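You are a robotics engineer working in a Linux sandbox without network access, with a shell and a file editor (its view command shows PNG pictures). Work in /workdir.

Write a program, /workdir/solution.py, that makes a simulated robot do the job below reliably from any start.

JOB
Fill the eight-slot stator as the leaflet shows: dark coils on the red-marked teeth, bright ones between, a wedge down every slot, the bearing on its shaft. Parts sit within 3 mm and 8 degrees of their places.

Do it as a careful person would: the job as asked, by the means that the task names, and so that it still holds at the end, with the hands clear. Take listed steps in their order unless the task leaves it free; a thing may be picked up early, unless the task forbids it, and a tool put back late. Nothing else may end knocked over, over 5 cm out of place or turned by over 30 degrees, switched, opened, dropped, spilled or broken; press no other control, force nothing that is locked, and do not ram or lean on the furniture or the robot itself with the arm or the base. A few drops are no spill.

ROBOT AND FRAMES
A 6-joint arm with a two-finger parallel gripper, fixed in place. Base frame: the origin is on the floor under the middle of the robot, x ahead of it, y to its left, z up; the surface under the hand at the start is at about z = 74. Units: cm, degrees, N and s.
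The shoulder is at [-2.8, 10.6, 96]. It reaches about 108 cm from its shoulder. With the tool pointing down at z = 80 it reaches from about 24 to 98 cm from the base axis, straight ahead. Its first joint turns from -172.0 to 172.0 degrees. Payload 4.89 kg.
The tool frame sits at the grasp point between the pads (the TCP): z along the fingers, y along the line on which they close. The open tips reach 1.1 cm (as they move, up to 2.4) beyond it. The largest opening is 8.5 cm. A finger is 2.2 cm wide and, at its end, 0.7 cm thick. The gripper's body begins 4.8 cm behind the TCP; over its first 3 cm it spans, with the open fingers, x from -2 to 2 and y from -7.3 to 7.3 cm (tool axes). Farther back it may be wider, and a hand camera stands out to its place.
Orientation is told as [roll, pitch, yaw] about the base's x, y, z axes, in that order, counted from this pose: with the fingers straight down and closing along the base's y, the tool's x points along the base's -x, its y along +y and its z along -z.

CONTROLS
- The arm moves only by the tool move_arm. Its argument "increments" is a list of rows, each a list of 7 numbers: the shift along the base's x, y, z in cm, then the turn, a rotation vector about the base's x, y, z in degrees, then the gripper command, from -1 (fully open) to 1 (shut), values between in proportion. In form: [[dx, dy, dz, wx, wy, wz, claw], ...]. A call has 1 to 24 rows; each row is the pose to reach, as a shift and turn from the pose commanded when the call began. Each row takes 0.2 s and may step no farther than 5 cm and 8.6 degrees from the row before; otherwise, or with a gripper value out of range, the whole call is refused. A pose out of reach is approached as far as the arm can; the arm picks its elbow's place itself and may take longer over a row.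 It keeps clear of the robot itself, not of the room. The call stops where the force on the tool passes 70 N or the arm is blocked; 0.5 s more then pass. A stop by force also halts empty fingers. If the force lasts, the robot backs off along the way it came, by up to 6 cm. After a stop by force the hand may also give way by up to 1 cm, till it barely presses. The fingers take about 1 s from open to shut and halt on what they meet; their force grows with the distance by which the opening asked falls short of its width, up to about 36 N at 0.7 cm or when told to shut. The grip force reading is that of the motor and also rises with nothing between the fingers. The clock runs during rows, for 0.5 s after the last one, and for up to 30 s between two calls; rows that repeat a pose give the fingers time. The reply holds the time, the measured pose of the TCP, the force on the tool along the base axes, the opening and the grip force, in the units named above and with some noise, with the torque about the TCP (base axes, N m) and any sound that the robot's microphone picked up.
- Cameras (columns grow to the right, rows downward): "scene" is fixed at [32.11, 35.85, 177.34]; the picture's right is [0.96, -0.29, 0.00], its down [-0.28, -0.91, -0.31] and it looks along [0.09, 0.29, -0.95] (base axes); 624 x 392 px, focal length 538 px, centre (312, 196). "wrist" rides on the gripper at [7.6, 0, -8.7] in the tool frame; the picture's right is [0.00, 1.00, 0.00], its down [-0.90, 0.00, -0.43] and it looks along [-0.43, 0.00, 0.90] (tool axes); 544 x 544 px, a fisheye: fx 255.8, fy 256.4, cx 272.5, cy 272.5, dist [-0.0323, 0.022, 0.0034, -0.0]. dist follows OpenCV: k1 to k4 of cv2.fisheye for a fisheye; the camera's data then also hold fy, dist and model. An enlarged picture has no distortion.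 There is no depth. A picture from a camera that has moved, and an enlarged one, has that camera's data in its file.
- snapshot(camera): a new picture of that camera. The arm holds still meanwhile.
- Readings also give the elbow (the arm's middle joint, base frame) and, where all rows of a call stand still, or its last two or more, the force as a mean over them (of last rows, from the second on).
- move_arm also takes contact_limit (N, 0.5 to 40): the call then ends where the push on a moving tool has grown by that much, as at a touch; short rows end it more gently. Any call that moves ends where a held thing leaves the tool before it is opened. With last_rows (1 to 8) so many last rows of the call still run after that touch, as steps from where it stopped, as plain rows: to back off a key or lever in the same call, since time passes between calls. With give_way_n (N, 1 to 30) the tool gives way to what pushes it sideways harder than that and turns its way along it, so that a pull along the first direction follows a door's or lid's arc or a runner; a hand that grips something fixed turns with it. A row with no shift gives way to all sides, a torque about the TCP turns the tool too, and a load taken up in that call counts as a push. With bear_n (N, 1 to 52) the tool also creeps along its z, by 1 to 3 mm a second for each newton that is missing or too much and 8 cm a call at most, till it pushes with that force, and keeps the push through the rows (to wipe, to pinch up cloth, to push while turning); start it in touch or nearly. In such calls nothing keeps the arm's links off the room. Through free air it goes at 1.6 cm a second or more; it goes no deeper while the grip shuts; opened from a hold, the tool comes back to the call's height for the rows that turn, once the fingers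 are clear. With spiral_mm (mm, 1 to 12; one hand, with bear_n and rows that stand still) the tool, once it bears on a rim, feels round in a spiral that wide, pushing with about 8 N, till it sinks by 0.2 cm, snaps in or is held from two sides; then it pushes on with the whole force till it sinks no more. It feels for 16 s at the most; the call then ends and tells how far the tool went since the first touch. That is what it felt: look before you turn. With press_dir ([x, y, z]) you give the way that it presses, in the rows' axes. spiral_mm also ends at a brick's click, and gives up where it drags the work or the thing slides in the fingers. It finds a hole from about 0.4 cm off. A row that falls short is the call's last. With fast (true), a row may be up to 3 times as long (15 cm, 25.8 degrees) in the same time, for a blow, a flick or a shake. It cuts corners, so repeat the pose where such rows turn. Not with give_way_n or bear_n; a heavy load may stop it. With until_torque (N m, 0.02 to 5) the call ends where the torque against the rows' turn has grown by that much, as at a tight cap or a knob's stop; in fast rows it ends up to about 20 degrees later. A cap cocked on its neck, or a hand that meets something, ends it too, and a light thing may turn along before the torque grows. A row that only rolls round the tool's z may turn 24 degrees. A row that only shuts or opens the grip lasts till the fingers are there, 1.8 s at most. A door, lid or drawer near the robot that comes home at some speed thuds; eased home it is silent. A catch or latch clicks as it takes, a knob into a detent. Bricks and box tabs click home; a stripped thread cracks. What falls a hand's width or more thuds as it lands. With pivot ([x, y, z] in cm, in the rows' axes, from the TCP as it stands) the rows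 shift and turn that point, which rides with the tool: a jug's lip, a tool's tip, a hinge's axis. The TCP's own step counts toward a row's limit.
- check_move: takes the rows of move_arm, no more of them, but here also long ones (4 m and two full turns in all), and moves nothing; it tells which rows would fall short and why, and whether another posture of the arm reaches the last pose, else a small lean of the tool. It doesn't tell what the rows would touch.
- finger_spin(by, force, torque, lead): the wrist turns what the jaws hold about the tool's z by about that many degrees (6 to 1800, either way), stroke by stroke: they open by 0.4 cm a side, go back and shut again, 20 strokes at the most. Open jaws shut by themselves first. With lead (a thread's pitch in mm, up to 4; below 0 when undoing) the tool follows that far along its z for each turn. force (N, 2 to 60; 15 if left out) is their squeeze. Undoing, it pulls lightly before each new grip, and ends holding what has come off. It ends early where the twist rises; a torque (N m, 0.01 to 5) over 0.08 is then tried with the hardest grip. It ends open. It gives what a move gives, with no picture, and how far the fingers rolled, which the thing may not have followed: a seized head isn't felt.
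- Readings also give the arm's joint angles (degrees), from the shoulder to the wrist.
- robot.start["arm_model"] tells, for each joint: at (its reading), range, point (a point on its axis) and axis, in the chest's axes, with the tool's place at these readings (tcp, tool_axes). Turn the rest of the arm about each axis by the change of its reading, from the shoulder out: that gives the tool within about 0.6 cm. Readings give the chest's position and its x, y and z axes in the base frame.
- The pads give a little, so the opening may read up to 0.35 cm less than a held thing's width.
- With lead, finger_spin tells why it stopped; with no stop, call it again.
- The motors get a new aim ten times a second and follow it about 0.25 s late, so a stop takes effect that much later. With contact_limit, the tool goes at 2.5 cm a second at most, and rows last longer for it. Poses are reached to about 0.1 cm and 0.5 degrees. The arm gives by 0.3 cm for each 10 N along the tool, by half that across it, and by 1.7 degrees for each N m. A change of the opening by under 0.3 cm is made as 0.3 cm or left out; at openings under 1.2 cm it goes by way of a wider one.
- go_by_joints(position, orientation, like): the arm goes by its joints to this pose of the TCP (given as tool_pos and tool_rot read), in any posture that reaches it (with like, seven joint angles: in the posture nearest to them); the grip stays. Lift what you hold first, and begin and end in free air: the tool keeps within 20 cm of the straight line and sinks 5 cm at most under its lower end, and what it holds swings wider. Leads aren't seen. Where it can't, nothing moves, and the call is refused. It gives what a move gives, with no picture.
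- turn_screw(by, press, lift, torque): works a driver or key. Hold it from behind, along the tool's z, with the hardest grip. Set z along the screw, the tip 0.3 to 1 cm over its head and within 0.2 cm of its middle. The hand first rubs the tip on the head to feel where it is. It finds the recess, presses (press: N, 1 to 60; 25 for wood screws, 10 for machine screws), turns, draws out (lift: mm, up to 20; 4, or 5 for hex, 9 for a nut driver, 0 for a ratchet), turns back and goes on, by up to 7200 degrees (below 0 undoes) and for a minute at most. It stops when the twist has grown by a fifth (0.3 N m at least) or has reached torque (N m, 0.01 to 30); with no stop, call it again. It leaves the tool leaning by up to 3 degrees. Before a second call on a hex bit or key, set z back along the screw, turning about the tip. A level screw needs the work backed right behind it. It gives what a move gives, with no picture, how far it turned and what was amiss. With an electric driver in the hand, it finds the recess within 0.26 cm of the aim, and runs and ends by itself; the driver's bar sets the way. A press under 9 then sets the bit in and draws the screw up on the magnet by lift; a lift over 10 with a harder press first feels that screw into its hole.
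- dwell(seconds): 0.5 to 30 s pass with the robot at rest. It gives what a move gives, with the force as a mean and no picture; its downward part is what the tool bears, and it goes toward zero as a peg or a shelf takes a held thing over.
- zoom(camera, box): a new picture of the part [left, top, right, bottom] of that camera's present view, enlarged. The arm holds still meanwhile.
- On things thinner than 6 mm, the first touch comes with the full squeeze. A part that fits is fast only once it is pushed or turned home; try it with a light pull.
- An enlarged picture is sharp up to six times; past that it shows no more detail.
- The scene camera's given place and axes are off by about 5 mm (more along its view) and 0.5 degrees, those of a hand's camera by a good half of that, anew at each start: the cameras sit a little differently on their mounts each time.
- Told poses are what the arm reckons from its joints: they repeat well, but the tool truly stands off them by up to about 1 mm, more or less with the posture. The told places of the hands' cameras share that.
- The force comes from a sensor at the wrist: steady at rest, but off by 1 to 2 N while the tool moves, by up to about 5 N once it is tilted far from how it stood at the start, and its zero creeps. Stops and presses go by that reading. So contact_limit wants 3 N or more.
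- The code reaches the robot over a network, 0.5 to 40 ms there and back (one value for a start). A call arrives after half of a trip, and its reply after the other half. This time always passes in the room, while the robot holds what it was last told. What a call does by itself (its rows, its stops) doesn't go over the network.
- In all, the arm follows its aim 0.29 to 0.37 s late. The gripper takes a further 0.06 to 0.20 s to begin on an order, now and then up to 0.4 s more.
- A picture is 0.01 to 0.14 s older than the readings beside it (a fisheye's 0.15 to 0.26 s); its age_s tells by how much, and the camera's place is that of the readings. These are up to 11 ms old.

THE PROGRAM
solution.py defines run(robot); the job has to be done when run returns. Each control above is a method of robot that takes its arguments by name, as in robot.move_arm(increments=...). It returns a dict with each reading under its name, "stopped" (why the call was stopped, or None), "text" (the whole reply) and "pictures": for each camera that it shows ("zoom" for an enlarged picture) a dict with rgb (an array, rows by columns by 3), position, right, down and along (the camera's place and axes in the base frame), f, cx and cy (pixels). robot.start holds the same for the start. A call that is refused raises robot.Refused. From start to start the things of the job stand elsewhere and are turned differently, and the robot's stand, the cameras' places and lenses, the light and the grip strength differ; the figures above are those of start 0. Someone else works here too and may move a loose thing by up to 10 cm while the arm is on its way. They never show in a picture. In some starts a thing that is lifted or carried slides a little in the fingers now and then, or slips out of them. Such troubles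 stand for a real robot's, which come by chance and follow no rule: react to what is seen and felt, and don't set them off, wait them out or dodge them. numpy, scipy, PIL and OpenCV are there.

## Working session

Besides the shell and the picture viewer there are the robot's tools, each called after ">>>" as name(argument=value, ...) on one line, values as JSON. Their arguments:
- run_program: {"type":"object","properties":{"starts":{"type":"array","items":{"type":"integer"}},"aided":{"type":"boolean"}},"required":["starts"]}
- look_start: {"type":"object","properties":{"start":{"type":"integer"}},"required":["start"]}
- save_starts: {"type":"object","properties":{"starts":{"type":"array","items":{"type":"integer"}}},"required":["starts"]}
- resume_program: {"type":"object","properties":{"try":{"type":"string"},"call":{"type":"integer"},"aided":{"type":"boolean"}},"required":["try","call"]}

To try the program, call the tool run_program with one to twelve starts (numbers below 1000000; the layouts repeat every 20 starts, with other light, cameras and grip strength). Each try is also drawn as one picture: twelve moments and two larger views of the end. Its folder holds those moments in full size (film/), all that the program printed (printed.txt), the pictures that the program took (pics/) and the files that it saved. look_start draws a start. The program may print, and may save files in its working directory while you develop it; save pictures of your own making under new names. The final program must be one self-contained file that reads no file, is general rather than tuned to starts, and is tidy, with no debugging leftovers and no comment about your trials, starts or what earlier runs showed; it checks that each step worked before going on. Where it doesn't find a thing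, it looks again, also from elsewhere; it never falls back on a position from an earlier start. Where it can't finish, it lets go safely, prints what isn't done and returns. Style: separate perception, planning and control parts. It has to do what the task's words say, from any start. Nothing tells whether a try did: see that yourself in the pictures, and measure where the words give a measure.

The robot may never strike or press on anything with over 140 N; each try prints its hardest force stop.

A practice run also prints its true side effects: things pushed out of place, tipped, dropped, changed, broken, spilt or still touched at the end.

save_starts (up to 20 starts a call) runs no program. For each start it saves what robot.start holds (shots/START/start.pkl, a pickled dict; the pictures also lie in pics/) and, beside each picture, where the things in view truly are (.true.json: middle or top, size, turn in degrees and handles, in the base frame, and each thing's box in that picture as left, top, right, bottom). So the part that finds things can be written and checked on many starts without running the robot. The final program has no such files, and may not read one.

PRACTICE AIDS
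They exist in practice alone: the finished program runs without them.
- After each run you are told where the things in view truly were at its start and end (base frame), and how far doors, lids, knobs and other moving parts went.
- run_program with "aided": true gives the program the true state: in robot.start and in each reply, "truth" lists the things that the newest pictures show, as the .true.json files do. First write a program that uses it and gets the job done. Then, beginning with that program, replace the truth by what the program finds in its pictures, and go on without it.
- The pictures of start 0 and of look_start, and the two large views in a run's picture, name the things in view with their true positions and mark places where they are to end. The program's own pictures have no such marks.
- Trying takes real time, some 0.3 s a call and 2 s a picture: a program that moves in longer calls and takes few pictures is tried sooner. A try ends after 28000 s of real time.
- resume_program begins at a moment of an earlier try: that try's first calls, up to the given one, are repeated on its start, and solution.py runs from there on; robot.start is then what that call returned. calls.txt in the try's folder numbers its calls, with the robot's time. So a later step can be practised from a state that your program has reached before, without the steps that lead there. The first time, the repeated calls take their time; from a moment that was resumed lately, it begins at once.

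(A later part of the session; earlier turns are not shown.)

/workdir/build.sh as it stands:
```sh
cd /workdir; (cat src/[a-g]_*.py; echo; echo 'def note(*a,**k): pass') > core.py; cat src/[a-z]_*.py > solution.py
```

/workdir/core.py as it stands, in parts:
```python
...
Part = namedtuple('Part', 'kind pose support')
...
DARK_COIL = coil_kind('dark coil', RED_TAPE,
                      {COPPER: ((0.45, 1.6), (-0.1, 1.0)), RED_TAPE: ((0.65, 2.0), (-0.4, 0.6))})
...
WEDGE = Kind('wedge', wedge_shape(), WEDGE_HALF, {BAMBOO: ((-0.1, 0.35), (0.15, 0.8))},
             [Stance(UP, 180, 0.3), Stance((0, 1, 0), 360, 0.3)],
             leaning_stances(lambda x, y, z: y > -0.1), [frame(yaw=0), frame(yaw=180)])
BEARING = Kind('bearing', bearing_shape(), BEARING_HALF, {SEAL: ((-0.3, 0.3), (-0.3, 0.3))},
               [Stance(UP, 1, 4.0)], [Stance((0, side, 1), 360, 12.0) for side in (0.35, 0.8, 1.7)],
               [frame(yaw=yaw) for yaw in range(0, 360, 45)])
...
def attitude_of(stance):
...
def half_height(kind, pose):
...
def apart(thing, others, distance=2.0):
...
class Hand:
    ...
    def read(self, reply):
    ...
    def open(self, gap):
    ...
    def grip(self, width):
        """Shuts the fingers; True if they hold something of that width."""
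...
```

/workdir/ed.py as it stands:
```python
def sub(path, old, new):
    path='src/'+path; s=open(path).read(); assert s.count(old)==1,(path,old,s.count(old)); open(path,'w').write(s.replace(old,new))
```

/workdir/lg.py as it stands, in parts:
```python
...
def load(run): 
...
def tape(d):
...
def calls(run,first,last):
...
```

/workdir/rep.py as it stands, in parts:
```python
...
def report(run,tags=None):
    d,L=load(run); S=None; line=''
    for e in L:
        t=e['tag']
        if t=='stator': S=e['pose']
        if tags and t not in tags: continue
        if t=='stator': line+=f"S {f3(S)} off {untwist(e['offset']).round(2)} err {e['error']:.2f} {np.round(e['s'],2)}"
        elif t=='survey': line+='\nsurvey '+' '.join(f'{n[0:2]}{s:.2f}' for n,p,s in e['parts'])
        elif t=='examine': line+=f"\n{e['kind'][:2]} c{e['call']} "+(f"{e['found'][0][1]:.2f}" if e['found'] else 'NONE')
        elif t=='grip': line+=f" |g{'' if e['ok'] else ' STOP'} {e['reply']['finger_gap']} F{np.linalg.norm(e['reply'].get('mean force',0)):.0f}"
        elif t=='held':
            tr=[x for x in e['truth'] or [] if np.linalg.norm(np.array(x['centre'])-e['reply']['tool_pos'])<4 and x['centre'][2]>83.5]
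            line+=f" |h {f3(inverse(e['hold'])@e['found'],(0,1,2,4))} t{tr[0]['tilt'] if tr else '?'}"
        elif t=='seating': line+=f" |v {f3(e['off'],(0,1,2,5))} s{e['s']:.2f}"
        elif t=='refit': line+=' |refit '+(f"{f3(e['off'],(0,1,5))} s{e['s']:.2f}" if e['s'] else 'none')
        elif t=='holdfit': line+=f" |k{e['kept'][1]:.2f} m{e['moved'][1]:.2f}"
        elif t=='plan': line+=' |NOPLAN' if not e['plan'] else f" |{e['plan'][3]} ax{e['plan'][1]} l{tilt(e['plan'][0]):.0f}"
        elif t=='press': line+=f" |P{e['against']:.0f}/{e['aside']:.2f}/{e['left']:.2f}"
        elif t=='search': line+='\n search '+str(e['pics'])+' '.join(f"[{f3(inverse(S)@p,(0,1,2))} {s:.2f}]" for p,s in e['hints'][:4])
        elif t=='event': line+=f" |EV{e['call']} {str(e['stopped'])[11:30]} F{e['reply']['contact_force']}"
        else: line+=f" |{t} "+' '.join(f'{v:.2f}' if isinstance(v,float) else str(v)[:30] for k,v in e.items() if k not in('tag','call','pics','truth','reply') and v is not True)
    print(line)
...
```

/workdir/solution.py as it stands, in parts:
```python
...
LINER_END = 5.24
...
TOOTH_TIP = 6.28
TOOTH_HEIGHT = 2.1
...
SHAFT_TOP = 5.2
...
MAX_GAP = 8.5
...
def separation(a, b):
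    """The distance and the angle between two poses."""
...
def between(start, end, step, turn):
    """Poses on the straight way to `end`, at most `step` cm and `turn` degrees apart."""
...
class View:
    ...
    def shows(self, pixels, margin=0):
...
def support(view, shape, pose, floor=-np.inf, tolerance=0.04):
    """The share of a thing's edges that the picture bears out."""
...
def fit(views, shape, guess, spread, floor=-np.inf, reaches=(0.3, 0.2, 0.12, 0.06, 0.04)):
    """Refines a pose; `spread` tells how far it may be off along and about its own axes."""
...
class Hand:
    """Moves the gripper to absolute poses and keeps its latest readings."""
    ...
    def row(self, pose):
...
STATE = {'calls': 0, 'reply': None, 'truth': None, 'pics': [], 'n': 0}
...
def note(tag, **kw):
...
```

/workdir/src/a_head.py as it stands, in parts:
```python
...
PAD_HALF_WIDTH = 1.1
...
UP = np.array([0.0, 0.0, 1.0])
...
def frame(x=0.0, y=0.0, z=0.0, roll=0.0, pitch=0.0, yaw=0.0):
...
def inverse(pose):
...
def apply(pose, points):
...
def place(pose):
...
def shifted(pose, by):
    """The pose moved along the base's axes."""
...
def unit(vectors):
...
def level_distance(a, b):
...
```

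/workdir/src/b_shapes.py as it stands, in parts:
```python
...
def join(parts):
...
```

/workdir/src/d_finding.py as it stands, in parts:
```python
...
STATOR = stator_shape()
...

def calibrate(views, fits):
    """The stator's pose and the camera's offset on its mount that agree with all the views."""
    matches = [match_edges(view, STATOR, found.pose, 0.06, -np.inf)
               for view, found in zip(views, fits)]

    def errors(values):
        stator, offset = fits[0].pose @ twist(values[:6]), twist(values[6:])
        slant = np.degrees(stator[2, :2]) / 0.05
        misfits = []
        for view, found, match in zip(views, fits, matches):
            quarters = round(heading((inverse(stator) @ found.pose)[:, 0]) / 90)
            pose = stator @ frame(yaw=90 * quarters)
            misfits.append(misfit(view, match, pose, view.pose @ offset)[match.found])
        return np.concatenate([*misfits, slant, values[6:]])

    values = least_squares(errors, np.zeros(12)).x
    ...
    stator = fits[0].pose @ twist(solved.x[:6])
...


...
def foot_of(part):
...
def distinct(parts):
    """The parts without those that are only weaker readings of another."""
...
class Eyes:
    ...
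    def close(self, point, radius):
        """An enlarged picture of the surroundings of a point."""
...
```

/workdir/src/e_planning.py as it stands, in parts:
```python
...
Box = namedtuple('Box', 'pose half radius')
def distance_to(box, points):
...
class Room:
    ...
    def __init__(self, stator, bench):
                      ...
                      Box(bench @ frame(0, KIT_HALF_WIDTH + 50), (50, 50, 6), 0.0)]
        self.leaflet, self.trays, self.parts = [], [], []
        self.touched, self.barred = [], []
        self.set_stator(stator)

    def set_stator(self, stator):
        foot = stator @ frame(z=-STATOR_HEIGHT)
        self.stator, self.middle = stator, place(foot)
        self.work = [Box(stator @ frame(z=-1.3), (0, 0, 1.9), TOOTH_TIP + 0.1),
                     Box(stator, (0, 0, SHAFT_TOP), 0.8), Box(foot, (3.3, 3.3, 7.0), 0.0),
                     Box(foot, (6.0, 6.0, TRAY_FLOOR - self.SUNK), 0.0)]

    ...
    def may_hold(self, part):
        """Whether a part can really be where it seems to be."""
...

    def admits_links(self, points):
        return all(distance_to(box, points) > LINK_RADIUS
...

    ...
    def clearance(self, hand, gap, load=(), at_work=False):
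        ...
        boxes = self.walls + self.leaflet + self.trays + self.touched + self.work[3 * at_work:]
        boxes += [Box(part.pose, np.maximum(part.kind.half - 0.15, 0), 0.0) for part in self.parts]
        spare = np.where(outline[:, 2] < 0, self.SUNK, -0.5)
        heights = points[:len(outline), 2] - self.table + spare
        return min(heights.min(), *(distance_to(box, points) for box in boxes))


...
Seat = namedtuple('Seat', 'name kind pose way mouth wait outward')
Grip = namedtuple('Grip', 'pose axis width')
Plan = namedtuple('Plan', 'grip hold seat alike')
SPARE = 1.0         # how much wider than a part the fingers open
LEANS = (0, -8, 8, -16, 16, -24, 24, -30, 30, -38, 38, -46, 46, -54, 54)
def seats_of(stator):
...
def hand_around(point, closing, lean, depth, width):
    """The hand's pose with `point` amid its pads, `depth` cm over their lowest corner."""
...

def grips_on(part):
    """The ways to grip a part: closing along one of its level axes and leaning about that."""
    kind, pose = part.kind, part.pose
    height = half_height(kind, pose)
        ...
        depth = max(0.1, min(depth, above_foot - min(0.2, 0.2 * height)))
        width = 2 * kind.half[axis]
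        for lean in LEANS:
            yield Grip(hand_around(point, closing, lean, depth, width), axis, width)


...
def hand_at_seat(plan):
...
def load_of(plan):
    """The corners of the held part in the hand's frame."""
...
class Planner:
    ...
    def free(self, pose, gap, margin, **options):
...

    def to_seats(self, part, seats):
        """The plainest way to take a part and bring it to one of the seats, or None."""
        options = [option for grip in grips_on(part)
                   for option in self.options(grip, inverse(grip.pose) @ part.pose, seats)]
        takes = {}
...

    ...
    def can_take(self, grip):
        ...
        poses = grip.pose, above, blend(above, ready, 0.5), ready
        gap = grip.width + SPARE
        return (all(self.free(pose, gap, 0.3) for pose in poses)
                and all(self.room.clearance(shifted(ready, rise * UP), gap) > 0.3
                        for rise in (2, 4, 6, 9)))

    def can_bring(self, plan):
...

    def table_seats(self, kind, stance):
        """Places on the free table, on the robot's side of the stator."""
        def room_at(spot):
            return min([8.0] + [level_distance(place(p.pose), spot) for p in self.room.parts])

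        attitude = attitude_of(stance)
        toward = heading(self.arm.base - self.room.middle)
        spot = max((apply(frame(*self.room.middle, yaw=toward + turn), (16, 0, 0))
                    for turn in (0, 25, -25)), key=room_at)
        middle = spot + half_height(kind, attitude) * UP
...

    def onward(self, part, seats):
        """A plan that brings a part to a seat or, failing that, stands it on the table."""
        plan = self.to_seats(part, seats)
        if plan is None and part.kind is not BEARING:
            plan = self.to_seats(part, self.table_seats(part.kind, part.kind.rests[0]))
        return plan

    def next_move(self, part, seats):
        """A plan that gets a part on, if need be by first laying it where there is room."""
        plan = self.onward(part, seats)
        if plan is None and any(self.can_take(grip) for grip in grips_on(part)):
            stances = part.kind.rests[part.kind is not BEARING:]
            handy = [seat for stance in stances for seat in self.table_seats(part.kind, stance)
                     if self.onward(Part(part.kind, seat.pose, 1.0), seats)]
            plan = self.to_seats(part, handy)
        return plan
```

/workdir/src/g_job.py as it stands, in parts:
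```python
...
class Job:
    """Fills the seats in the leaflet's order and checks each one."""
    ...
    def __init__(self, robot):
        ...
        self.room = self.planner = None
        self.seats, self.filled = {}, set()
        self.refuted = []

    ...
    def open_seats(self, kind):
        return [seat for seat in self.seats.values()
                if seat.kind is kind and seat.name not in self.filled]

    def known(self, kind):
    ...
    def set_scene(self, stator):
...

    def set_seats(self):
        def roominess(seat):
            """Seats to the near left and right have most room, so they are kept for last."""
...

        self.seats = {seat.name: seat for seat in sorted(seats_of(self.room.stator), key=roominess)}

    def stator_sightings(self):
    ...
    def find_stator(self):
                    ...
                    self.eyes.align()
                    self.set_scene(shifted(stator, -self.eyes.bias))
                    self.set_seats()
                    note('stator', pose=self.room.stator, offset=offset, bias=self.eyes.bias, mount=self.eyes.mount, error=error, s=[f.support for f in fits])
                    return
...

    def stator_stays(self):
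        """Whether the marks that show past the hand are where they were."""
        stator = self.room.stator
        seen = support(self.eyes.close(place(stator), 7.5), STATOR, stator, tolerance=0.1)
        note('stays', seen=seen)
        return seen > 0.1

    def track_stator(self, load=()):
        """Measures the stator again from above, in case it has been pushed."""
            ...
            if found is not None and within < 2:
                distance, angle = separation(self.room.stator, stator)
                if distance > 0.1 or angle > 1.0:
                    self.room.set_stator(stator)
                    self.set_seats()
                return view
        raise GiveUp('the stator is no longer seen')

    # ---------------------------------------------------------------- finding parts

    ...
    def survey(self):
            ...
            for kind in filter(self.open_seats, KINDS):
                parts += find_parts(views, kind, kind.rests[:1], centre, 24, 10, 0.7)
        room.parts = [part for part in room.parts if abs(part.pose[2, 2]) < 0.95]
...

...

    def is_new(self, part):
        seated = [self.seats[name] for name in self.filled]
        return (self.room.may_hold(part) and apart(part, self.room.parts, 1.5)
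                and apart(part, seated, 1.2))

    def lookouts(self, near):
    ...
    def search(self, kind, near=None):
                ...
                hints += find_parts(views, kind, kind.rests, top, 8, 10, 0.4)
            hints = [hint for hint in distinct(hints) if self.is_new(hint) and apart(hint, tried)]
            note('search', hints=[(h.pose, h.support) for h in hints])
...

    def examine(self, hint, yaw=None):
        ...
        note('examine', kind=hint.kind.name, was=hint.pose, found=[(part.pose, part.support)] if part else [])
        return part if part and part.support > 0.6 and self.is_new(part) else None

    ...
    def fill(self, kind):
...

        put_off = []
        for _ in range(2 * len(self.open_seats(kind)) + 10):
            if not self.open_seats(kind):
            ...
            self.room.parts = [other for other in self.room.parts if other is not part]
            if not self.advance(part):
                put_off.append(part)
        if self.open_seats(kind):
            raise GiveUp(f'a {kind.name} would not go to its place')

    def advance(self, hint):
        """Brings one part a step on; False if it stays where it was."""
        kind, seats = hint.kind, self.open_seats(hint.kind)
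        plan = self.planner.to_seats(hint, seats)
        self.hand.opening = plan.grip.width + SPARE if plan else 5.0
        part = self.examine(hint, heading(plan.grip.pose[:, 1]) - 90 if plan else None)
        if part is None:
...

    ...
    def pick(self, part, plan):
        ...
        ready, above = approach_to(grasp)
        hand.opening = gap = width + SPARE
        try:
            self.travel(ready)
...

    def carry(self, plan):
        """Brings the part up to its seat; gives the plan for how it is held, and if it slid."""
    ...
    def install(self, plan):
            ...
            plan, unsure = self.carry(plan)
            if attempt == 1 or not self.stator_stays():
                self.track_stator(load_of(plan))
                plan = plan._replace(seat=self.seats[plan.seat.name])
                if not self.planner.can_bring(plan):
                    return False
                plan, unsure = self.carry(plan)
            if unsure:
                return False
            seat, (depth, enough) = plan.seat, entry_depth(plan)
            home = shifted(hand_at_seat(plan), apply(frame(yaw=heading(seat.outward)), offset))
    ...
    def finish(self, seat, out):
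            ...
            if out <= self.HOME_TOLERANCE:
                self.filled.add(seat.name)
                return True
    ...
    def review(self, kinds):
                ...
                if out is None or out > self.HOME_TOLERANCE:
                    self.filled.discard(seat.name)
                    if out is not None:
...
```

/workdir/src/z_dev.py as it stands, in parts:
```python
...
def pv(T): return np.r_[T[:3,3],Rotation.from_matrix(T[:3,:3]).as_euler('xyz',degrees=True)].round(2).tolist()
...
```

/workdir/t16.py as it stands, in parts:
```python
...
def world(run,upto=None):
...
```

View /workdir/pics/a.png

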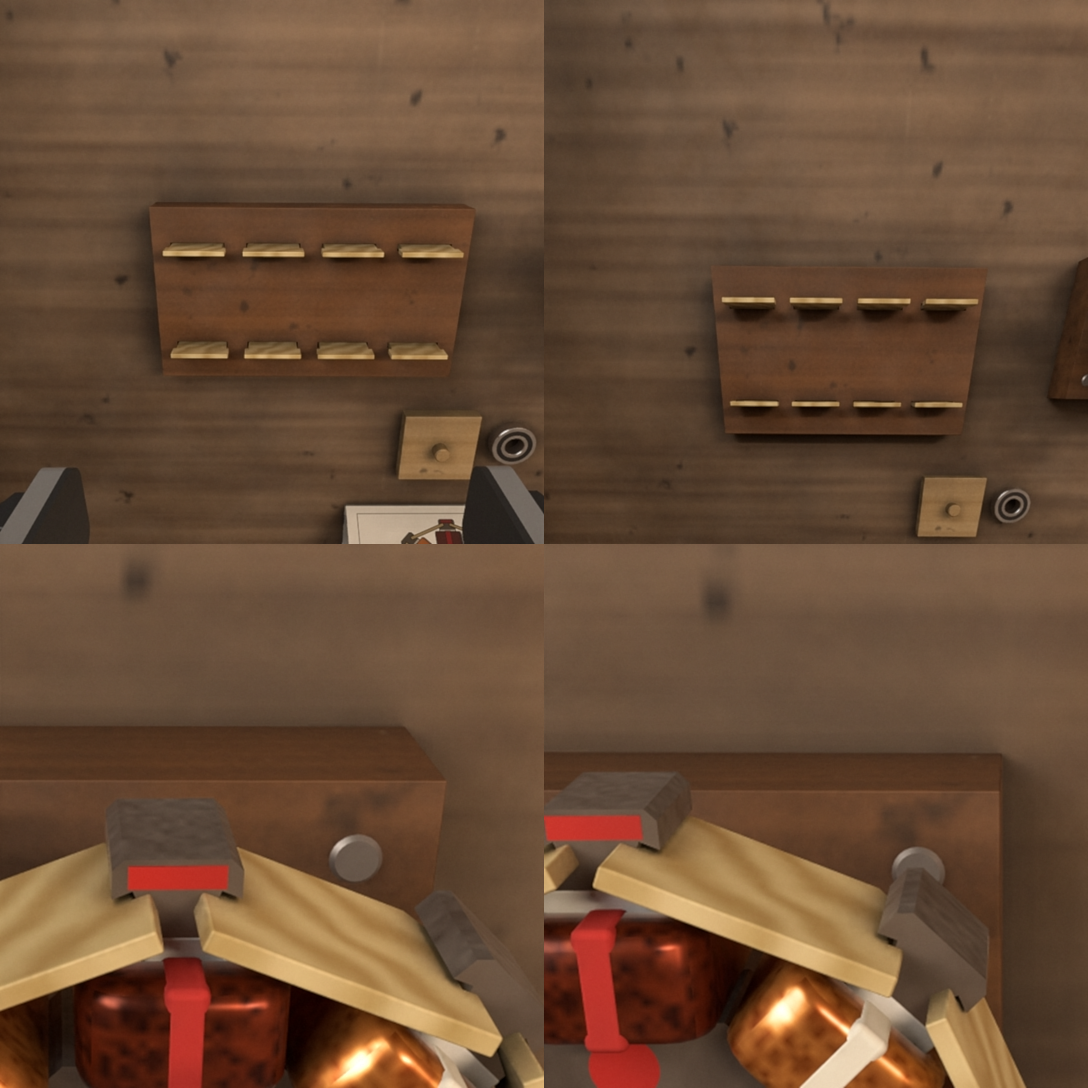

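```bash
cd /workdir && python3 - <<'EOF'
from ed import sub
sub('e_planning.py',"""Grip = namedtuple('Grip', 'pose axis width')""","""# A grip closes from `gap` to `width` along one axis of the part, which then sits at `hold`.
Grip = namedtuple('Grip', 'pose axis gap width hold')""")
sub('e_planning.py',"""def grips_on(part):
    \"\"\"The ways to grip a part: closing along one of its level axes and leaning about that.\"\"\"
""","""def grips_on(part, aside=0.0, skew=0.0, spare=SPARE):
    \"\"\"The ways to grip a part: closing along one of its level axes and leaning about that.

    In a tight spot the pads may be `aside` of the middle, by that share of the way to the
    part's end, and `skew` degrees off square, so that shutting turns the part.
    \"\"\"
""")
sub('e_planning.py',"""        width = 2 * kind.half[axis]
        for lean in LEANS:
            yield Grip(hand_around(point, closing, lean, depth, width), axis, width)
""","""        width, ahead = 2 * kind.half[axis], unit(np.cross(closing, UP))
        point = point + aside * (np.abs(ahead @ pose[:3, :3]) * kind.half).max() * ahead
        turn = frame(*point, yaw=skew) @ frame(*-point)
        slant = np.radians(abs(skew))
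        gap = width / np.cos(slant) + 2 * PAD_HALF_WIDTH * np.tan(slant) + spare
        for lean in LEANS:
            hand = hand_around(point, closing, lean, depth, width)
            yield Grip(turn @ hand, axis, gap, width, inverse(hand) @ pose)


def all_grips_on(part):
    \"\"\"The plain grips, then ever more awkward ones.\"\"\"
    for skew in (0, 14, -14, 28, -28)[:1 if part.kind is BEARING else None]:
        for aside in (0, 0.35, -0.35, 0.7, -0.7)[:3 if part.kind is BEARING else None]:
            yield from grips_on(part, aside, skew, 0.7 * SPARE)
""")
sub('e_planning.py',"""    def to_seats(self, part, seats):
        \"\"\"The plainest way to take a part and bring it to one of the seats, or None.\"\"\"
        options = [option for grip in grips_on(part)
                   for option in self.options(grip, inverse(grip.pose) @ part.pose, seats)]""","""    def to_seats(self, grips, seats):
        \"\"\"The plainest way to take a part by one of the grips to one of the seats, or None.\"\"\"
        options = [option for grip in grips for option in self.options(grip, grip.hold, seats)]""")
sub('e_planning.py',"""        gap = grip.width + SPARE
        return (all(self.free(pose, gap, 0.3) for pose in poses)
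                and all(self.room.clearance(shifted(ready, rise * UP), gap) > 0.3""","""        return (all(self.free(pose, grip.gap, 0.3) for pose in poses)
                and all(self.room.clearance(shifted(ready, rise * UP), grip.gap) > 0.3""")
sub('e_planning.py',"""            return min([8.0] + [level_distance(place(p.pose), spot) for p in self.room.parts])""","""            return min([11.0] + [level_distance(place(p.pose), spot) for p in self.room.parts])""")
sub('e_planning.py',"""        spot = max((apply(frame(*self.room.middle, yaw=toward + turn), (16, 0, 0))
                    for turn in (0, 25, -25)), key=room_at)""","""        spot = max((apply(frame(*self.room.middle, yaw=toward + turn), (radius, 0, 0))
                    for radius in (17, 25) for turn in (0, 15, -15, 30, -30)), key=room_at)""")
s=open('src/e_planning.py').read()
s=s[:s.index("    def onward(self")]+'''    def onward(self, part, seats):
        """A plan that brings a part to a seat or, failing that, stands it on the table."""
        grips = list(grips_on(part))
        plan = self.to_seats(grips, seats)
        if plan is None and part.kind is not BEARING:
            plan = self.to_seats(grips, self.table_seats(part.kind, part.kind.rests[0]))
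        return plan

    def next_move(self, part, seats):
        """A plan that gets a part on, if need be by first laying it where there is room."""
        plan = self.onward(part, seats)
        if plan is not None:
            return plan
        grips = list(itertools.islice(filter(self.can_take, all_grips_on(part)), 12))
        handy = [seat for stance in part.kind.rests if grips
                 for seat in self.table_seats(part.kind, stance)
                 if self.onward(Part(part.kind, seat.pose, 1.0), seats)]
        return self.to_seats(grips, handy)

    def hindrance(self, part):
        """The nearest of the parts that keep the fingers from this one, or None."""
        others = self.room.parts
        near = sorted((p for p in others if not apart(p, [part], 12.0)),
                      key=lambda other: level_distance(place(other.pose), place(part.pose)))
        self.room.parts = []
        grips = list(itertools.islice(filter(self.can_take, all_grips_on(part)), 40))
        worst, fewest = None, len(grips)
        for other in near:
            self.room.parts = [other]
            left = sum(self.can_take(grip) for grip in grips)
            if left < fewest:
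                worst, fewest = other, left
        self.room.parts = others
        return worst
'''
open('src/e_planning.py','w').write(s)
EOF
sh build.sh; cat > t20.py <<'EOF'
from t16 import *
import time,sys
rng=np.random.default_rng(int(sys.argv[1])); res=collections.defaultdict(list)
def cloud(part):
    g=np.array(list(itertools.product(np.linspace(-1,1,5),repeat=3)))*part.kind.half
    if part.kind is BEARING: g=g[np.hypot(g[:,0],g[:,1])<1.8]
    return apply(part.pose,g)
for run in ['020_start13','020_start18','020_start12','020_start0']:
    P,parts,L=world(run); room=P.room; seats=seats_of(room.stator)
    for kind in (DARK_COIL,WEDGE,BEARING):
        for zone in ('tray','ring','foot','top'):
            if kind is BEARING and zone=='tray': continue
            for rep in range(5):
                for tries in range(300):
                    st=kind.rests[0 if kind is BEARING else 1 if kind is WEDGE else rng.choice([1,1,2])]
                    att=frame(yaw=rng.uniform(0,360))@attitude_of(st); h=half_height(kind,att)
                    others=[p for p in parts if (kind is DARK_COIL or p.kind in (WEDGE,BEARING)[kind is BEARING:]) and not (kind is BEARING and p.kind is BEARING)]
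                    if zone=='tray':
                        mine=[p for p in others if p.kind is kind]; m=mine[rng.integers(len(mine))]; others=[p for p in others if p is not m]
                        xy=place(m.pose)[:2]+rng.normal(0,2,2); z=room.table+1.9
                    else:
                        r=rng.uniform(*{'ring':(7,12),'foot':(4,7),'top':(2.5,5.5)}[zone]); a=rng.uniform(0,6.283)
                        xy=room.middle[:2]+r*np.array([np.cos(a),np.sin(a)]); z=room.table+{'ring':0,'foot':1.2,'top':9.3+rng.choice([0,1.0])}[zone]
                    part=Part(kind,frame(*xy,z+h)@att,1); c=cloud(part); loc=apply(inverse(room.stator),c)
                    if any(distance_to(Box(p.pose,p.kind.half,0),c)<0.1 for p in others): continue
                    if zone=='ring' and (np.abs(loc[:,:2]).max(1)<6.05).any(): continue
                    if zone=='foot' and ((np.abs(loc[:,:2]).max(1)<3.3).any() or np.abs(loc[:,:2].mean(0)).max()>6): continue
                    if zone=='top' and (np.hypot(*loc[:,:2].T)<0.9).any(): continue
                    break
                else: continue
                room.parts=others; t=time.time()
                ss=[s for s in seats if s.kind is kind][-2:]
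                plan=P.next_move(part,ss); how='-' 
                if plan: how='S' if plan.seat.name else ('U' if abs(plan.seat.pose[2,2])>0.9 and kind is not BEARING else 'L')
                elif P.hindrance(part): how='h'
                res[kind.name,zone].append(how)
                if how=='-': print(run[-7:],kind.name,zone,pv(inverse(room.bench)@part.pose)[:3].round(1),f'{time.time()-t:.0f}s',flush=True)
for k,v in res.items(): print(k,''.join(v))
EOF
time timeout 560 python3 t20.py 1
```

```text
start13 dark coil foot [5.7 2.1 2. ] 3s
start13 dark coil foot [5.  2.5 2. ] 3s
start13 dark coil foot [-0.9 -4.6  2.5] 3s
start13 dark coil top [ 0.4  4.8 10.6] 5s
start13 wedge foot [ 5.9 -0.2  1.3] 5s
start13 wedge foot [ 5.3 -1.   1.3] 4s
start13 wedge top [ 3.9 -2.   9.4] 5s
start13 bearing foot [5.3 3.  1.8] 2s
start13 bearing foot [5.3 0.  1.8] 2s
start13 bearing foot [-0.5  5.4  1.8] 3s
start13 bearing top [-2.8  4.1  9.8] 3s
start18 dark coil foot [ 0.5 -5.3  2.5] 3s
start18 dark coil foot [5.8 3.3 2.5] 3s
start18 dark coil foot [-3.1  4.5  2.5] 3s
start18 dark coil top [-0.9  3.9 10.1] 3s
start18 wedge top [-1.6 -3.5  9.4] 5s
start18 wedge top [4.1 2.1 9.4] 5s
start18 wedge top [ 1.7 -4.6  9.4] 4s
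start18 wedge top [3.6 3.3 9.4] 3s
start18 bearing foot [ 5.2 -3.3  1.8] 2s
start18 bearing top [-1.2  2.6  9.8] 2s
start18 bearing top [-4.1  0.   9.8] 3s
start18 bearing top [-4.6 -2.8  9.8] 3s
start12 dark coil foot [-0.8 -5.5  2. ] 6s
start12 dark coil top [-4.1 -1.6 10.6] 5s
start12 dark coil top [ 0.5  4.4 10.6] 4s
start12 wedge foot [-0.1  5.8  1.3] 5s
start12 wedge top [ 0.1 -5.4  9.4] 5s
start12 wedge top [ 3.4 -0.4  9.4] 5s
start12 bearing foot [ 0.  -5.1  1.8] 2s
start12 bearing foot [ 5.1 -1.5  1.8] 2s
start12 bearing foot [ 0.6 -5.3  1.8] 2s
start12 bearing top [ 3.3 -0.4  9.8] 2s
start12 bearing top [ 2.5 -2.2  9.8] 2s
start12 bearing top [-2.8  1.1  9.8] 2s
start12 bearing top [-3.8  2.4  9.8] 2s
_start0 dark coil foot [-5.5  2.3  2.5] 5s
_start0 dark coil top [ 3.8  0.9 10.1] 5s
_start0 dark coil top [ 1.1  3.2 10.1] 4s
_start0 dark coil top [-2.7 -3.9 10.1] 4s
_start0 wedge top [ 4.8 -1.7  9.4] 4s
_start0 bearing foot [-5.6  0.6  1.8] 2s
_start0 bearing foot [-5.5  0.4  1.8] 2s
_start0 bearing top [ 2.9 -1.5  9.8] 2s
('dark coil', 'tray') LLULLULLLLLLLULLULUL
('dark coil', 'ring') LLLUULLLLUULULLLLLUU
('dark coil', 'foot') --L-L--UL-L-LULU-LLU
('dark coil', 'top') L-ULLU-ULULL-L-U---L
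('wedge', 'tray') LLLLLLLLLLLLLLSLLLLL
('wedge', 'ring') SSLSLLLLLLLLLLLLLLLL
('wedge', 'foot') U--LSLSLLSS-UULULSLS
('wedge', 'top') -SLLSS----LL--SLL-SL
('bearing', 'ring') SSSSSLSSSSSSSSSSSSSS
('bearing', 'foot') --LL--LLLLL--L-LLL--
('bearing', 'top') SS-SS--SS--S---S-SSS<sys>:0: UserWarning: Gimbal lock detected. Setting third angle to zero since it is not possible to uniquely determine all angles.

real	6m30.171s
user	6m29.977s
sys	0m0.190s
```

```bash
cd /workdir && python3 -c "
from lg import *
for run in ('020_start7','020_start12','020_start18','020_start5'):
    d,L=load(run)
    print([pv(p)[:3] for e in L if e['tag']=='survey' for n,p,s in e['parts'] if n=='bearing'],[pv(e['found'][0][0]).round(1) for e in L if e['tag']=='examine' and e['kind']=='bearing'])
calls('020_start7',929,942)
print(tape('020_start7')[931][2]['stopped'])
"; python3 rep.py 020_start7 | tail -1 | cut -c230-; python3 rep.py 020_start5 | tail -1 | cut -c330-
```

```text
[array([54.57, 69.62, 74.51]), array([54.685, 69.644, 74.354])] [array([54.7, 69.6, 74.4, -0.7,  1.2,  0. ]), array([54.6, 69.5, 74.5, -1.3,  1.4,  0.1])]
[array([71.035,  0.619, 75.684])] [array([71. ,  0.7, 75.7, -0.7,  2.2,  0.1])]
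[array([49.131, 66.794, 75.627])] [array([49.2, 66.8, 75.7, -0.7,  1.3,  0.1])]
[array([73.008,  9.597, 75.578])] [array([73. ,  9.6, 75.6,  0.2,  1.2,  0.1])]
929 3 [0.05, -0.11, -0.44, 0.36, 0.62, 0.05, -0.06] -> [54.83, 69.54, 81.76] [0.7, 0.3, 60.0] F [-0.31, 0.69, 0.83] g 4.54  
930 8 [-0.04, 0.03, -4.0, -0.0, -0.0, -0.0, -0.06] -> [54.83, 69.52, 77.86] [0.7, 0.3, 60.0] F [-0.5, 0.3, 0.5] g 4.54  
931 7 [0.0, 0.0, -1.5, -0.0, -0.0, -0.0, -0.06] -> [54.82, 69.51, 77.44] [0.7, 0.3, 60.0] F [-0.4, 0.5, 1.8] g 4.54 stopped in row 4: the force on the tool changed by as much a 
932 1 [0.0, 0.0, 0.35, -0.0, -0.0, -0.0, -0.06] -> [54.82, 69.52, 77.74] [0.7, 0.3, 60.0] F [-1.0, 0.8, 1.2] g 4.54  
933 2 [0.04, -0.03, 4.0, -0.0, -0.0, -0.0, -0.06] -> [54.82, 69.52, 81.75] [0.7, 0.3, 60.0] F [-0.6, 0.4, 0.8] g 4.54  
934 12 [1.57, -6.97, 3.04, -0.65, -0.38, -59.98, -0.06] -> [56.36, 62.5, 84.86] [0.2, 0.0, 0.2] F [-0.19, 0.56, 1.07] g 4.54  
935 zoom
936 4 [-1.61, 7.0, -2.5, 0.0, 0.0, 0.0, -0.06] -> [54.77, 69.49, 82.3] [0.0, 0.0, 0.2] F [-0.57, 0.68, 0.99] g 4.54  
937 zoom
938 3 [-0.09, 0.08, -0.48, -1.26, -0.0, 0.05, -0.06] -> [54.68, 69.58, 81.82] [-1.1, 0.0, 0.2] F [0.2, -0.3, 1.21] g 4.54  
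939 8 [0.0, -0.09, -4.0, 0.0, -0.0, -0.0, -0.06] -> [54.72, 69.47, 77.86] [-1.1, 0.0, 0.2] F [-0.8, 1.0, 0.8] g 4.54  
940 6 [0.0, -0.0, -1.5, -0.0, 0.0, -0.0, -0.06] -> [54.73, 69.54, 76.37] [-1.1, 0.0, 0.2] F [-0.8, 0.4, 2.3] g 4.54  
941 3 [0.0, 0.0, 0.0, -0.0, 0.0, -0.0, 1.0] -> [54.74, 69.55, 76.41] [-1.1, 0.0, 0.2] F [-0.51, 0.08, 2.44] g 3.38  
942 3 [0.0, 0.0, 1.5, -0.0, -0.0, -0.0, 1.0] -> [54.71, 69.5, 77.84] [-1.1, 0.0, 0.1] F [-0.6, 0.5, 0.2] g 3.38  
stopped in row 4: the force on the tool changed by as much as was asked; the commanded pose now lies on the row's line, as far along as the tool got
0.0 t? |P4/0.12/0.36 |enter -0.14 |v 0.06 0.01 -0.03 0.0 s0.85 |refit 0.07 -0.04 0.7 s0.83 |v 0.05 -0.12 -0.09 0.5 s1.00 |v 0.03 -0.13 -0.08 0.3 s0.98 |v 0.08 -0.03 -0.13 0.0 s0.88 |v 0.02 -0.04 -0.01 0.9 s0.82 |v 0.15 -0.10 -0.21 0.3 s0.82 |v 0.07 0.11 -0.08 0.7 s0.81 |v -0.07 0.01 0.21 -0.7 s0.67 |v -0.01 0.00 -0.17 -0.1 s0.93 |v -0.07 0.01 -0.18 0.8 s0.85 |v 0.15 -0.02 -0.05 -0.3 s0.83 |end 
.02 -0.11 0.0 s0.89 |v -0.05 -0.06 -0.04 0.4 s1.00 |v 0.03 0.01 -0.04 -0.2 s1.00 |v -0.04 -0.06 0.01 -0.1 s0.94 |v 0.02 -0.05 -0.07 0.3 s0.82 |v -0.07 -0.01 -0.04 -0.3 s0.74 |v -0.05 0.03 -0.06 0.0 s0.83 |v -0.02 0.01 -0.04 -0.0 s0.85 |v 0.04 -0.06 -0.09 0.1 s0.73 |end 
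```

View /workdir/runs/020_start7/film.png

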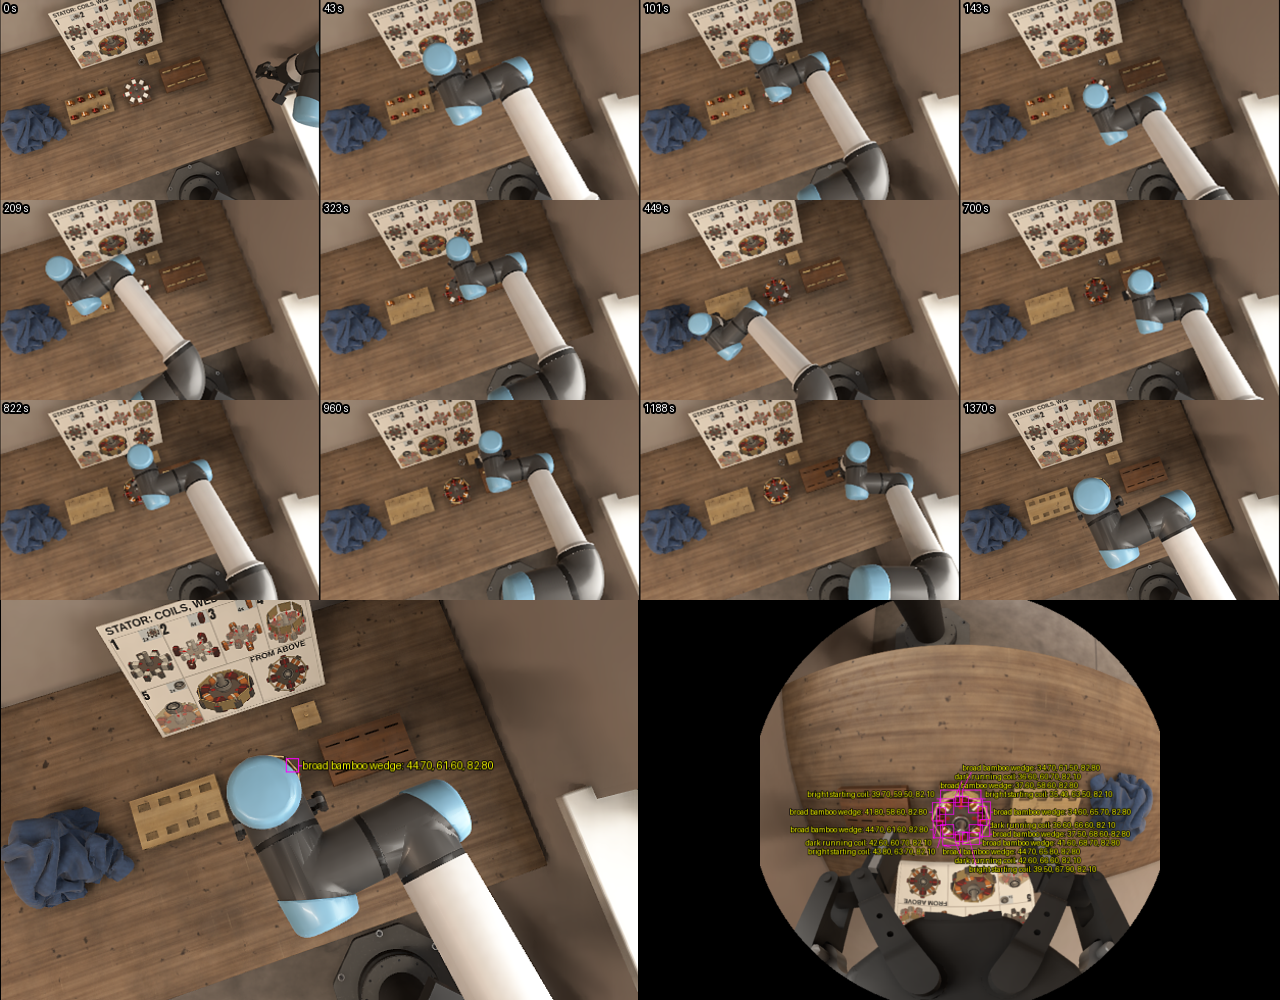

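```bash
cd /workdir && python3 - <<'EOF'
from ed import sub
sub('d_finding.py',"""def calibrate(views, fits):""","""def follow_stator(view, last):
    \"\"\"The stator's pose, close to the last one, from those marks that show past the hand.\"\"\"
    return fit([view], STATOR, last, (0.2, 0.2, 1e-3, 1e-3, 1e-3, 1.5),
               reaches=(0.25, 0.15, 0.08, 0.05))


def calibrate(views, fits):""")
sub('e_planning.py',"""        self.leaflet, self.trays, self.parts = [], [], []
""","""        self.leaflet, self.trays, self.parts, self.seated = [], [], [], []
""")
sub('e_planning.py',"""        self.work = [Box(stator @ frame(z=-1.3), (0, 0, 1.9), TOOTH_TIP + 0.1),
                     Box(stator, (0, 0, SHAFT_TOP), 0.8), Box(foot, (3.3, 3.3, 7.0), 0.0),""","""        core = (TOOTH_HEIGHT - self.SUNK) / 2
        self.work = [Box(stator @ frame(z=core - TOOTH_HEIGHT), (0, 0, core), TOOTH_TIP + 0.1),
                     Box(stator, (0, 0, SHAFT_TOP), 0.8), Box(foot, (3.3, 3.3, 7.0), 0.0),""")
sub('e_planning.py',"""    def admits_links(self, points):""","""    def hides(self, part, eye):
        \"\"\"Whether the stator stands between a camera and a part.\"\"\"
        sight = place(part.pose) + np.outer(np.arange(0, 20, 0.5), unit(eye - place(part.pose)))
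        return distance_to(self.work[0]._replace(radius=LINER_END), sight) == 0

    def admits_links(self, points):""")
sub('e_planning.py',"""        boxes += [Box(part.pose, np.maximum(part.kind.half - 0.15, 0), 0.0) for part in self.parts]
""","""        boxes += [Box(part.pose, np.maximum(part.kind.half - 0.15, 0), 0.0)
                  for part in self.parts + ([] if at_work else self.seated)]
""")
sub('g_job.py',"""        self.seats, self.filled = {}, set()
""","""        self.seats = {}
""")
sub('g_job.py',"""        return [seat for seat in self.seats.values()
                if seat.kind is kind and seat.name not in self.filled]
""","""        filled = [seat.name for seat in self.room.seated] if self.room else []
        return [seat for seat in self.seats.values()
                if seat.kind is kind and seat.name not in filled]
""")
sub('g_job.py',"""    def set_seats(self):
        def roominess(seat):""","""    def set_stator(self, stator):
        def roominess(seat):""")
sub('g_job.py',"""        self.seats = {seat.name: seat for seat in sorted(seats_of(self.room.stator), key=roominess)}
""","""        self.room.set_stator(stator)
        seats = {seat.name: seat for seat in seats_of(stator)}
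        order = self.seats or sorted(seats, key=lambda name: roominess(seats[name]))
        self.seats = {name: seats[name] for name in order}
        self.room.seated = [seats[seat.name] for seat in self.room.seated]
""")
sub('g_job.py',"""                    self.set_scene(shifted(stator, -self.eyes.bias))
                    self.set_seats()
""","""                    self.set_scene(shifted(stator, -self.eyes.bias))
                    self.set_stator(self.room.stator)
""")
sub('g_job.py',"""        \"\"\"Whether the marks that show past the hand are where they were.\"\"\"
        stator = self.room.stator
        seen = support(self.eyes.close(place(stator), 7.5), STATOR, stator, tolerance=0.1)
        note('stays', seen=seen)
        return seen > 0.1
""","""        \"\"\"Whether the stator is about where it was; follows it if enough of it shows.\"\"\"
        stator = self.room.stator
        view = self.eyes.close(place(stator), 7.5)
        found = follow_stator(view, stator)
        note('stays', seen=found.support, old=support(view, STATOR, stator, tolerance=0.1), off=inverse(stator) @ found.pose)
        if found.support > 0.35:
            self.set_stator(found.pose)
            return True
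        return support(view, STATOR, stator, tolerance=0.1) > 0.1
""")
sub('g_job.py',"""                distance, angle = separation(self.room.stator, stator)
                if distance > 0.1 or angle > 1.0:
                    self.room.set_stator(stator)
                    self.set_seats()
                return view""","""                self.set_stator(stator)
                return view""")
sub('g_job.py',"centre, 24, 10, 0.7)","centre, 24, 10, 0.6)")
sub('g_job.py',"""    def is_new(self, part):
        seated = [self.seats[name] for name in self.filled]
        return (self.room.may_hold(part) and apart(part, self.room.parts, 1.5)
                and apart(part, seated, 1.2))
""","""    def is_new(self, part, views=()):
        room = self.room
        return (room.may_hold(part) and apart(part, room.parts, 1.5)
                and apart(part, room.seated, 1.2)
                and not any(room.hides(part, place(view.pose)) for view in views))
""")
sub('g_job.py',"""            hints = [hint for hint in distinct(hints) if self.is_new(hint) and apart(hint, tried)]""","""            hints = distinct(h for h in hints if self.is_new(h, views) and apart(h, tried))""")
sub('g_job.py',"part.support > 0.6 and self.is_new(part) else None","part.support > 0.55 and self.is_new(part, views) else None")
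sub('g_job.py',"""            if not self.advance(part):
                put_off.append(part)
""","""            if not self.advance(part, self.open_seats(kind)):
                if not apart(part, put_off):
                    self.make_room(part)
                put_off.append(part)
""")
sub('g_job.py',"""    def advance(self, hint):
        \"\"\"Brings one part a step on; False if it stays where it was.\"\"\"
        kind, seats = hint.kind, self.open_seats(hint.kind)
        plan = self.planner.to_seats(hint, seats)
        self.hand.opening = plan.grip.width + SPARE if plan else 5.0
""","""    def make_room(self, part):
        \"\"\"Stands aside a neighbour that keeps the fingers from a part.\"\"\"
        neighbour = self.planner.hindrance(part)
        note('room', neighbour=neighbour and neighbour.pose)
        if neighbour:
            self.room.parts = [other for other in self.room.parts if other is not neighbour]
            self.advance(neighbour, self.planner.table_seats(neighbour.kind))

    def advance(self, hint, seats):
        \"\"\"Brings a part a step nearer to one of the seats; False if it stays where it was.\"\"\"
        kind = hint.kind
        plan = self.planner.to_seats(grips_on(hint), seats)
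        self.hand.opening = plan.grip.gap if plan else 5.0
""")
sub('g_job.py',"hand.opening = gap = width + SPARE\n        try:","hand.opening = gap = plan.grip.gap\n        try:")
sub('g_job.py',"""            if attempt == 1 or not self.stator_stays():
                self.track_stator(load_of(plan))
                plan = plan._replace(seat=self.seats[plan.seat.name])
                if not self.planner.can_bring(plan):
                    return False
                plan, unsure = self.carry(plan)
            if unsure:
                return False
""","""            if attempt == 2 or not self.stator_stays():
                self.track_stator(load_of(plan))
                plan = plan._replace(seat=self.seats[plan.seat.name])
                if not self.planner.can_bring(plan):
                    return False
                plan, unsure = self.carry(plan)
                self.stator_stays()
            if unsure:
                return False
            plan = plan._replace(seat=self.seats[plan.seat.name])
""")
sub('g_job.py',"self.filled.add(seat.name)","self.room.seated.append(seat)")
sub('g_job.py',"self.filled.discard(seat.name)","self.room.seated = [s for s in self.room.seated if s.name != seat.name]")
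sub('e_planning.py',"""    def table_seats(self, kind, stance):
        \"\"\"Places on the free table, on the robot's side of the stator.\"\"\"""","""    def table_seats(self, kind, stance=None):
        \"\"\"Places on the free table on the robot's side of the stator; upright if no stance.\"\"\"""")
sub('e_planning.py',"""        attitude = attitude_of(stance)
        toward""","""        stance = stance or kind.rests[0]
        attitude = attitude_of(stance)
        toward""")
sub('e_planning.py',"self.table_seats(part.kind, part.kind.rests[0])","self.table_seats(part.kind)")
sub('e_planning.py',"""        others = self.room.parts
        near = sorted((p for p in others if not apart(p, [part], 12.0)),""","""        others = self.room.parts
        near = sorted((p for p in others if apart(p, [part]) and not apart(p, [part], 12.0)),""")
sub('e_planning.py',"""        \"\"\"The nearest of the parts that keep the fingers from this one, or None.\"\"\"""","""        \"\"\"The part that takes away most of the grips on this one, or None.\"\"\"""")
EOF
cat > hook_drop.py <<'EOF'
# practice only: lets go of parts at random moments, and goes on after a failed recovery
import random
RNG = random.Random(); DROP = dict(left=None, share=0.55)
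_grip = Hand.grip
def grip(self, width):
    ok = _grip(self, width); DROP['left'] = None
    return ok
_pick = Job.pick
def pick(self, part, plan):
    def armed(hand, width):
        ok = _grip(hand, width)
        share = 0.9 if part.kind is BEARING and DROP.get('b', 0) < 3 else DROP['share']
        plain = abs(part.pose[2, 2]) > 0.99 and (part.kind is BEARING or foot_of(part)[2] > self.room.table + 0.7)
        far = np.linalg.norm(place(hand_at_seat(plan))[:2] - place(hand.pose)[:2])
        DROP['left'] = RNG.uniform(2, far + 20) if ok and plain and RNG.random() < share else None
        if part.kind is BEARING: DROP['b'] = DROP.get('b', 0) + 1; DROP['left'] = DROP['left'] if DROP['b'] < 4 else None
        return ok
    Hand.grip = armed
    try: return _pick(self, part, plan)
    finally: Hand.grip = grip
Job.pick = pick; Hand.grip = grip
_move = Hand.move
def move(self, *poses, step=Hand.FAST, rest=0, **limits):
    if self.held_width and DROP['left'] is not None and not limits:
        path = [self.aim]
        for pose in poses: path += between(path[-1], pose, step, self.TURN)
        for k in range(1, len(path)):
            DROP['left'] -= separation(path[k - 1], path[k])[0]
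            if DROP['left'] < 0:
                DROP['left'] = None; first = max(0, k - 18)
                if first: _move(self, *path[1:first + 1], step=9)
                ahead = (path + path[-1:] * 2)[first + 1:k + 2]
                rows = [self.row(p) for p in ahead]
                for r in rows[-2:]: r[6] = float(1 - 2 * (self.held_width + 0.7) / MAX_GAP)
                self.read(self.robot.move_arm(increments=rows)); self.aim = ahead[-1]; self.held_width = None
                note('forced'); raise Slipped
    return _move(self, *poses, step=step, rest=rest, **limits)
Hand.move = move
_fill = Job.fill
def fill(self, kind):
    try: _fill(self, kind)
    except GiveUp as e:
        note('FAILED', why=str(e)); print('FAILED', e, STATE['calls'])
        self.room.seated += self.open_seats(kind); self.room.parts = [p for p in self.room.parts if p.kind is not kind]
        self.review = lambda kinds: None
Job.fill = fill
EOF
cp hook_drop.py hook.py; sh build.sh; python3 -m pyflakes solution.py 2>&1 | head; grep -n "filled\|set_seats" src/*.py; sed -i "s/        elif t=='refit'/        elif t=='stays': line+=f\" |st {e['seen']:.2f} \"+(f3(e['off'],(0,1,5)) if 'off' in e else '')\n        elif t=='refit'/" rep.py
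```

```text
python3.13: No module named pyflakes
src/g_job.py:38:        filled = [seat.name for seat in self.room.seated] if self.room else []
src/g_job.py:40:                if seat.kind is kind and seat.name not in filled]
src/g_job.py:526:        print('The stator is filled.')
```

```bash
cd /workdir && sed -i 's/range(2 \* len(self.open_seats(kind)) + 10)/range(4 * len(self.open_seats(kind)) + 12)/' src/g_job.py && sh build.sh && python3 -c "import ast;ast.parse(open('solution.py').read())"
```

```text
(no output)
```

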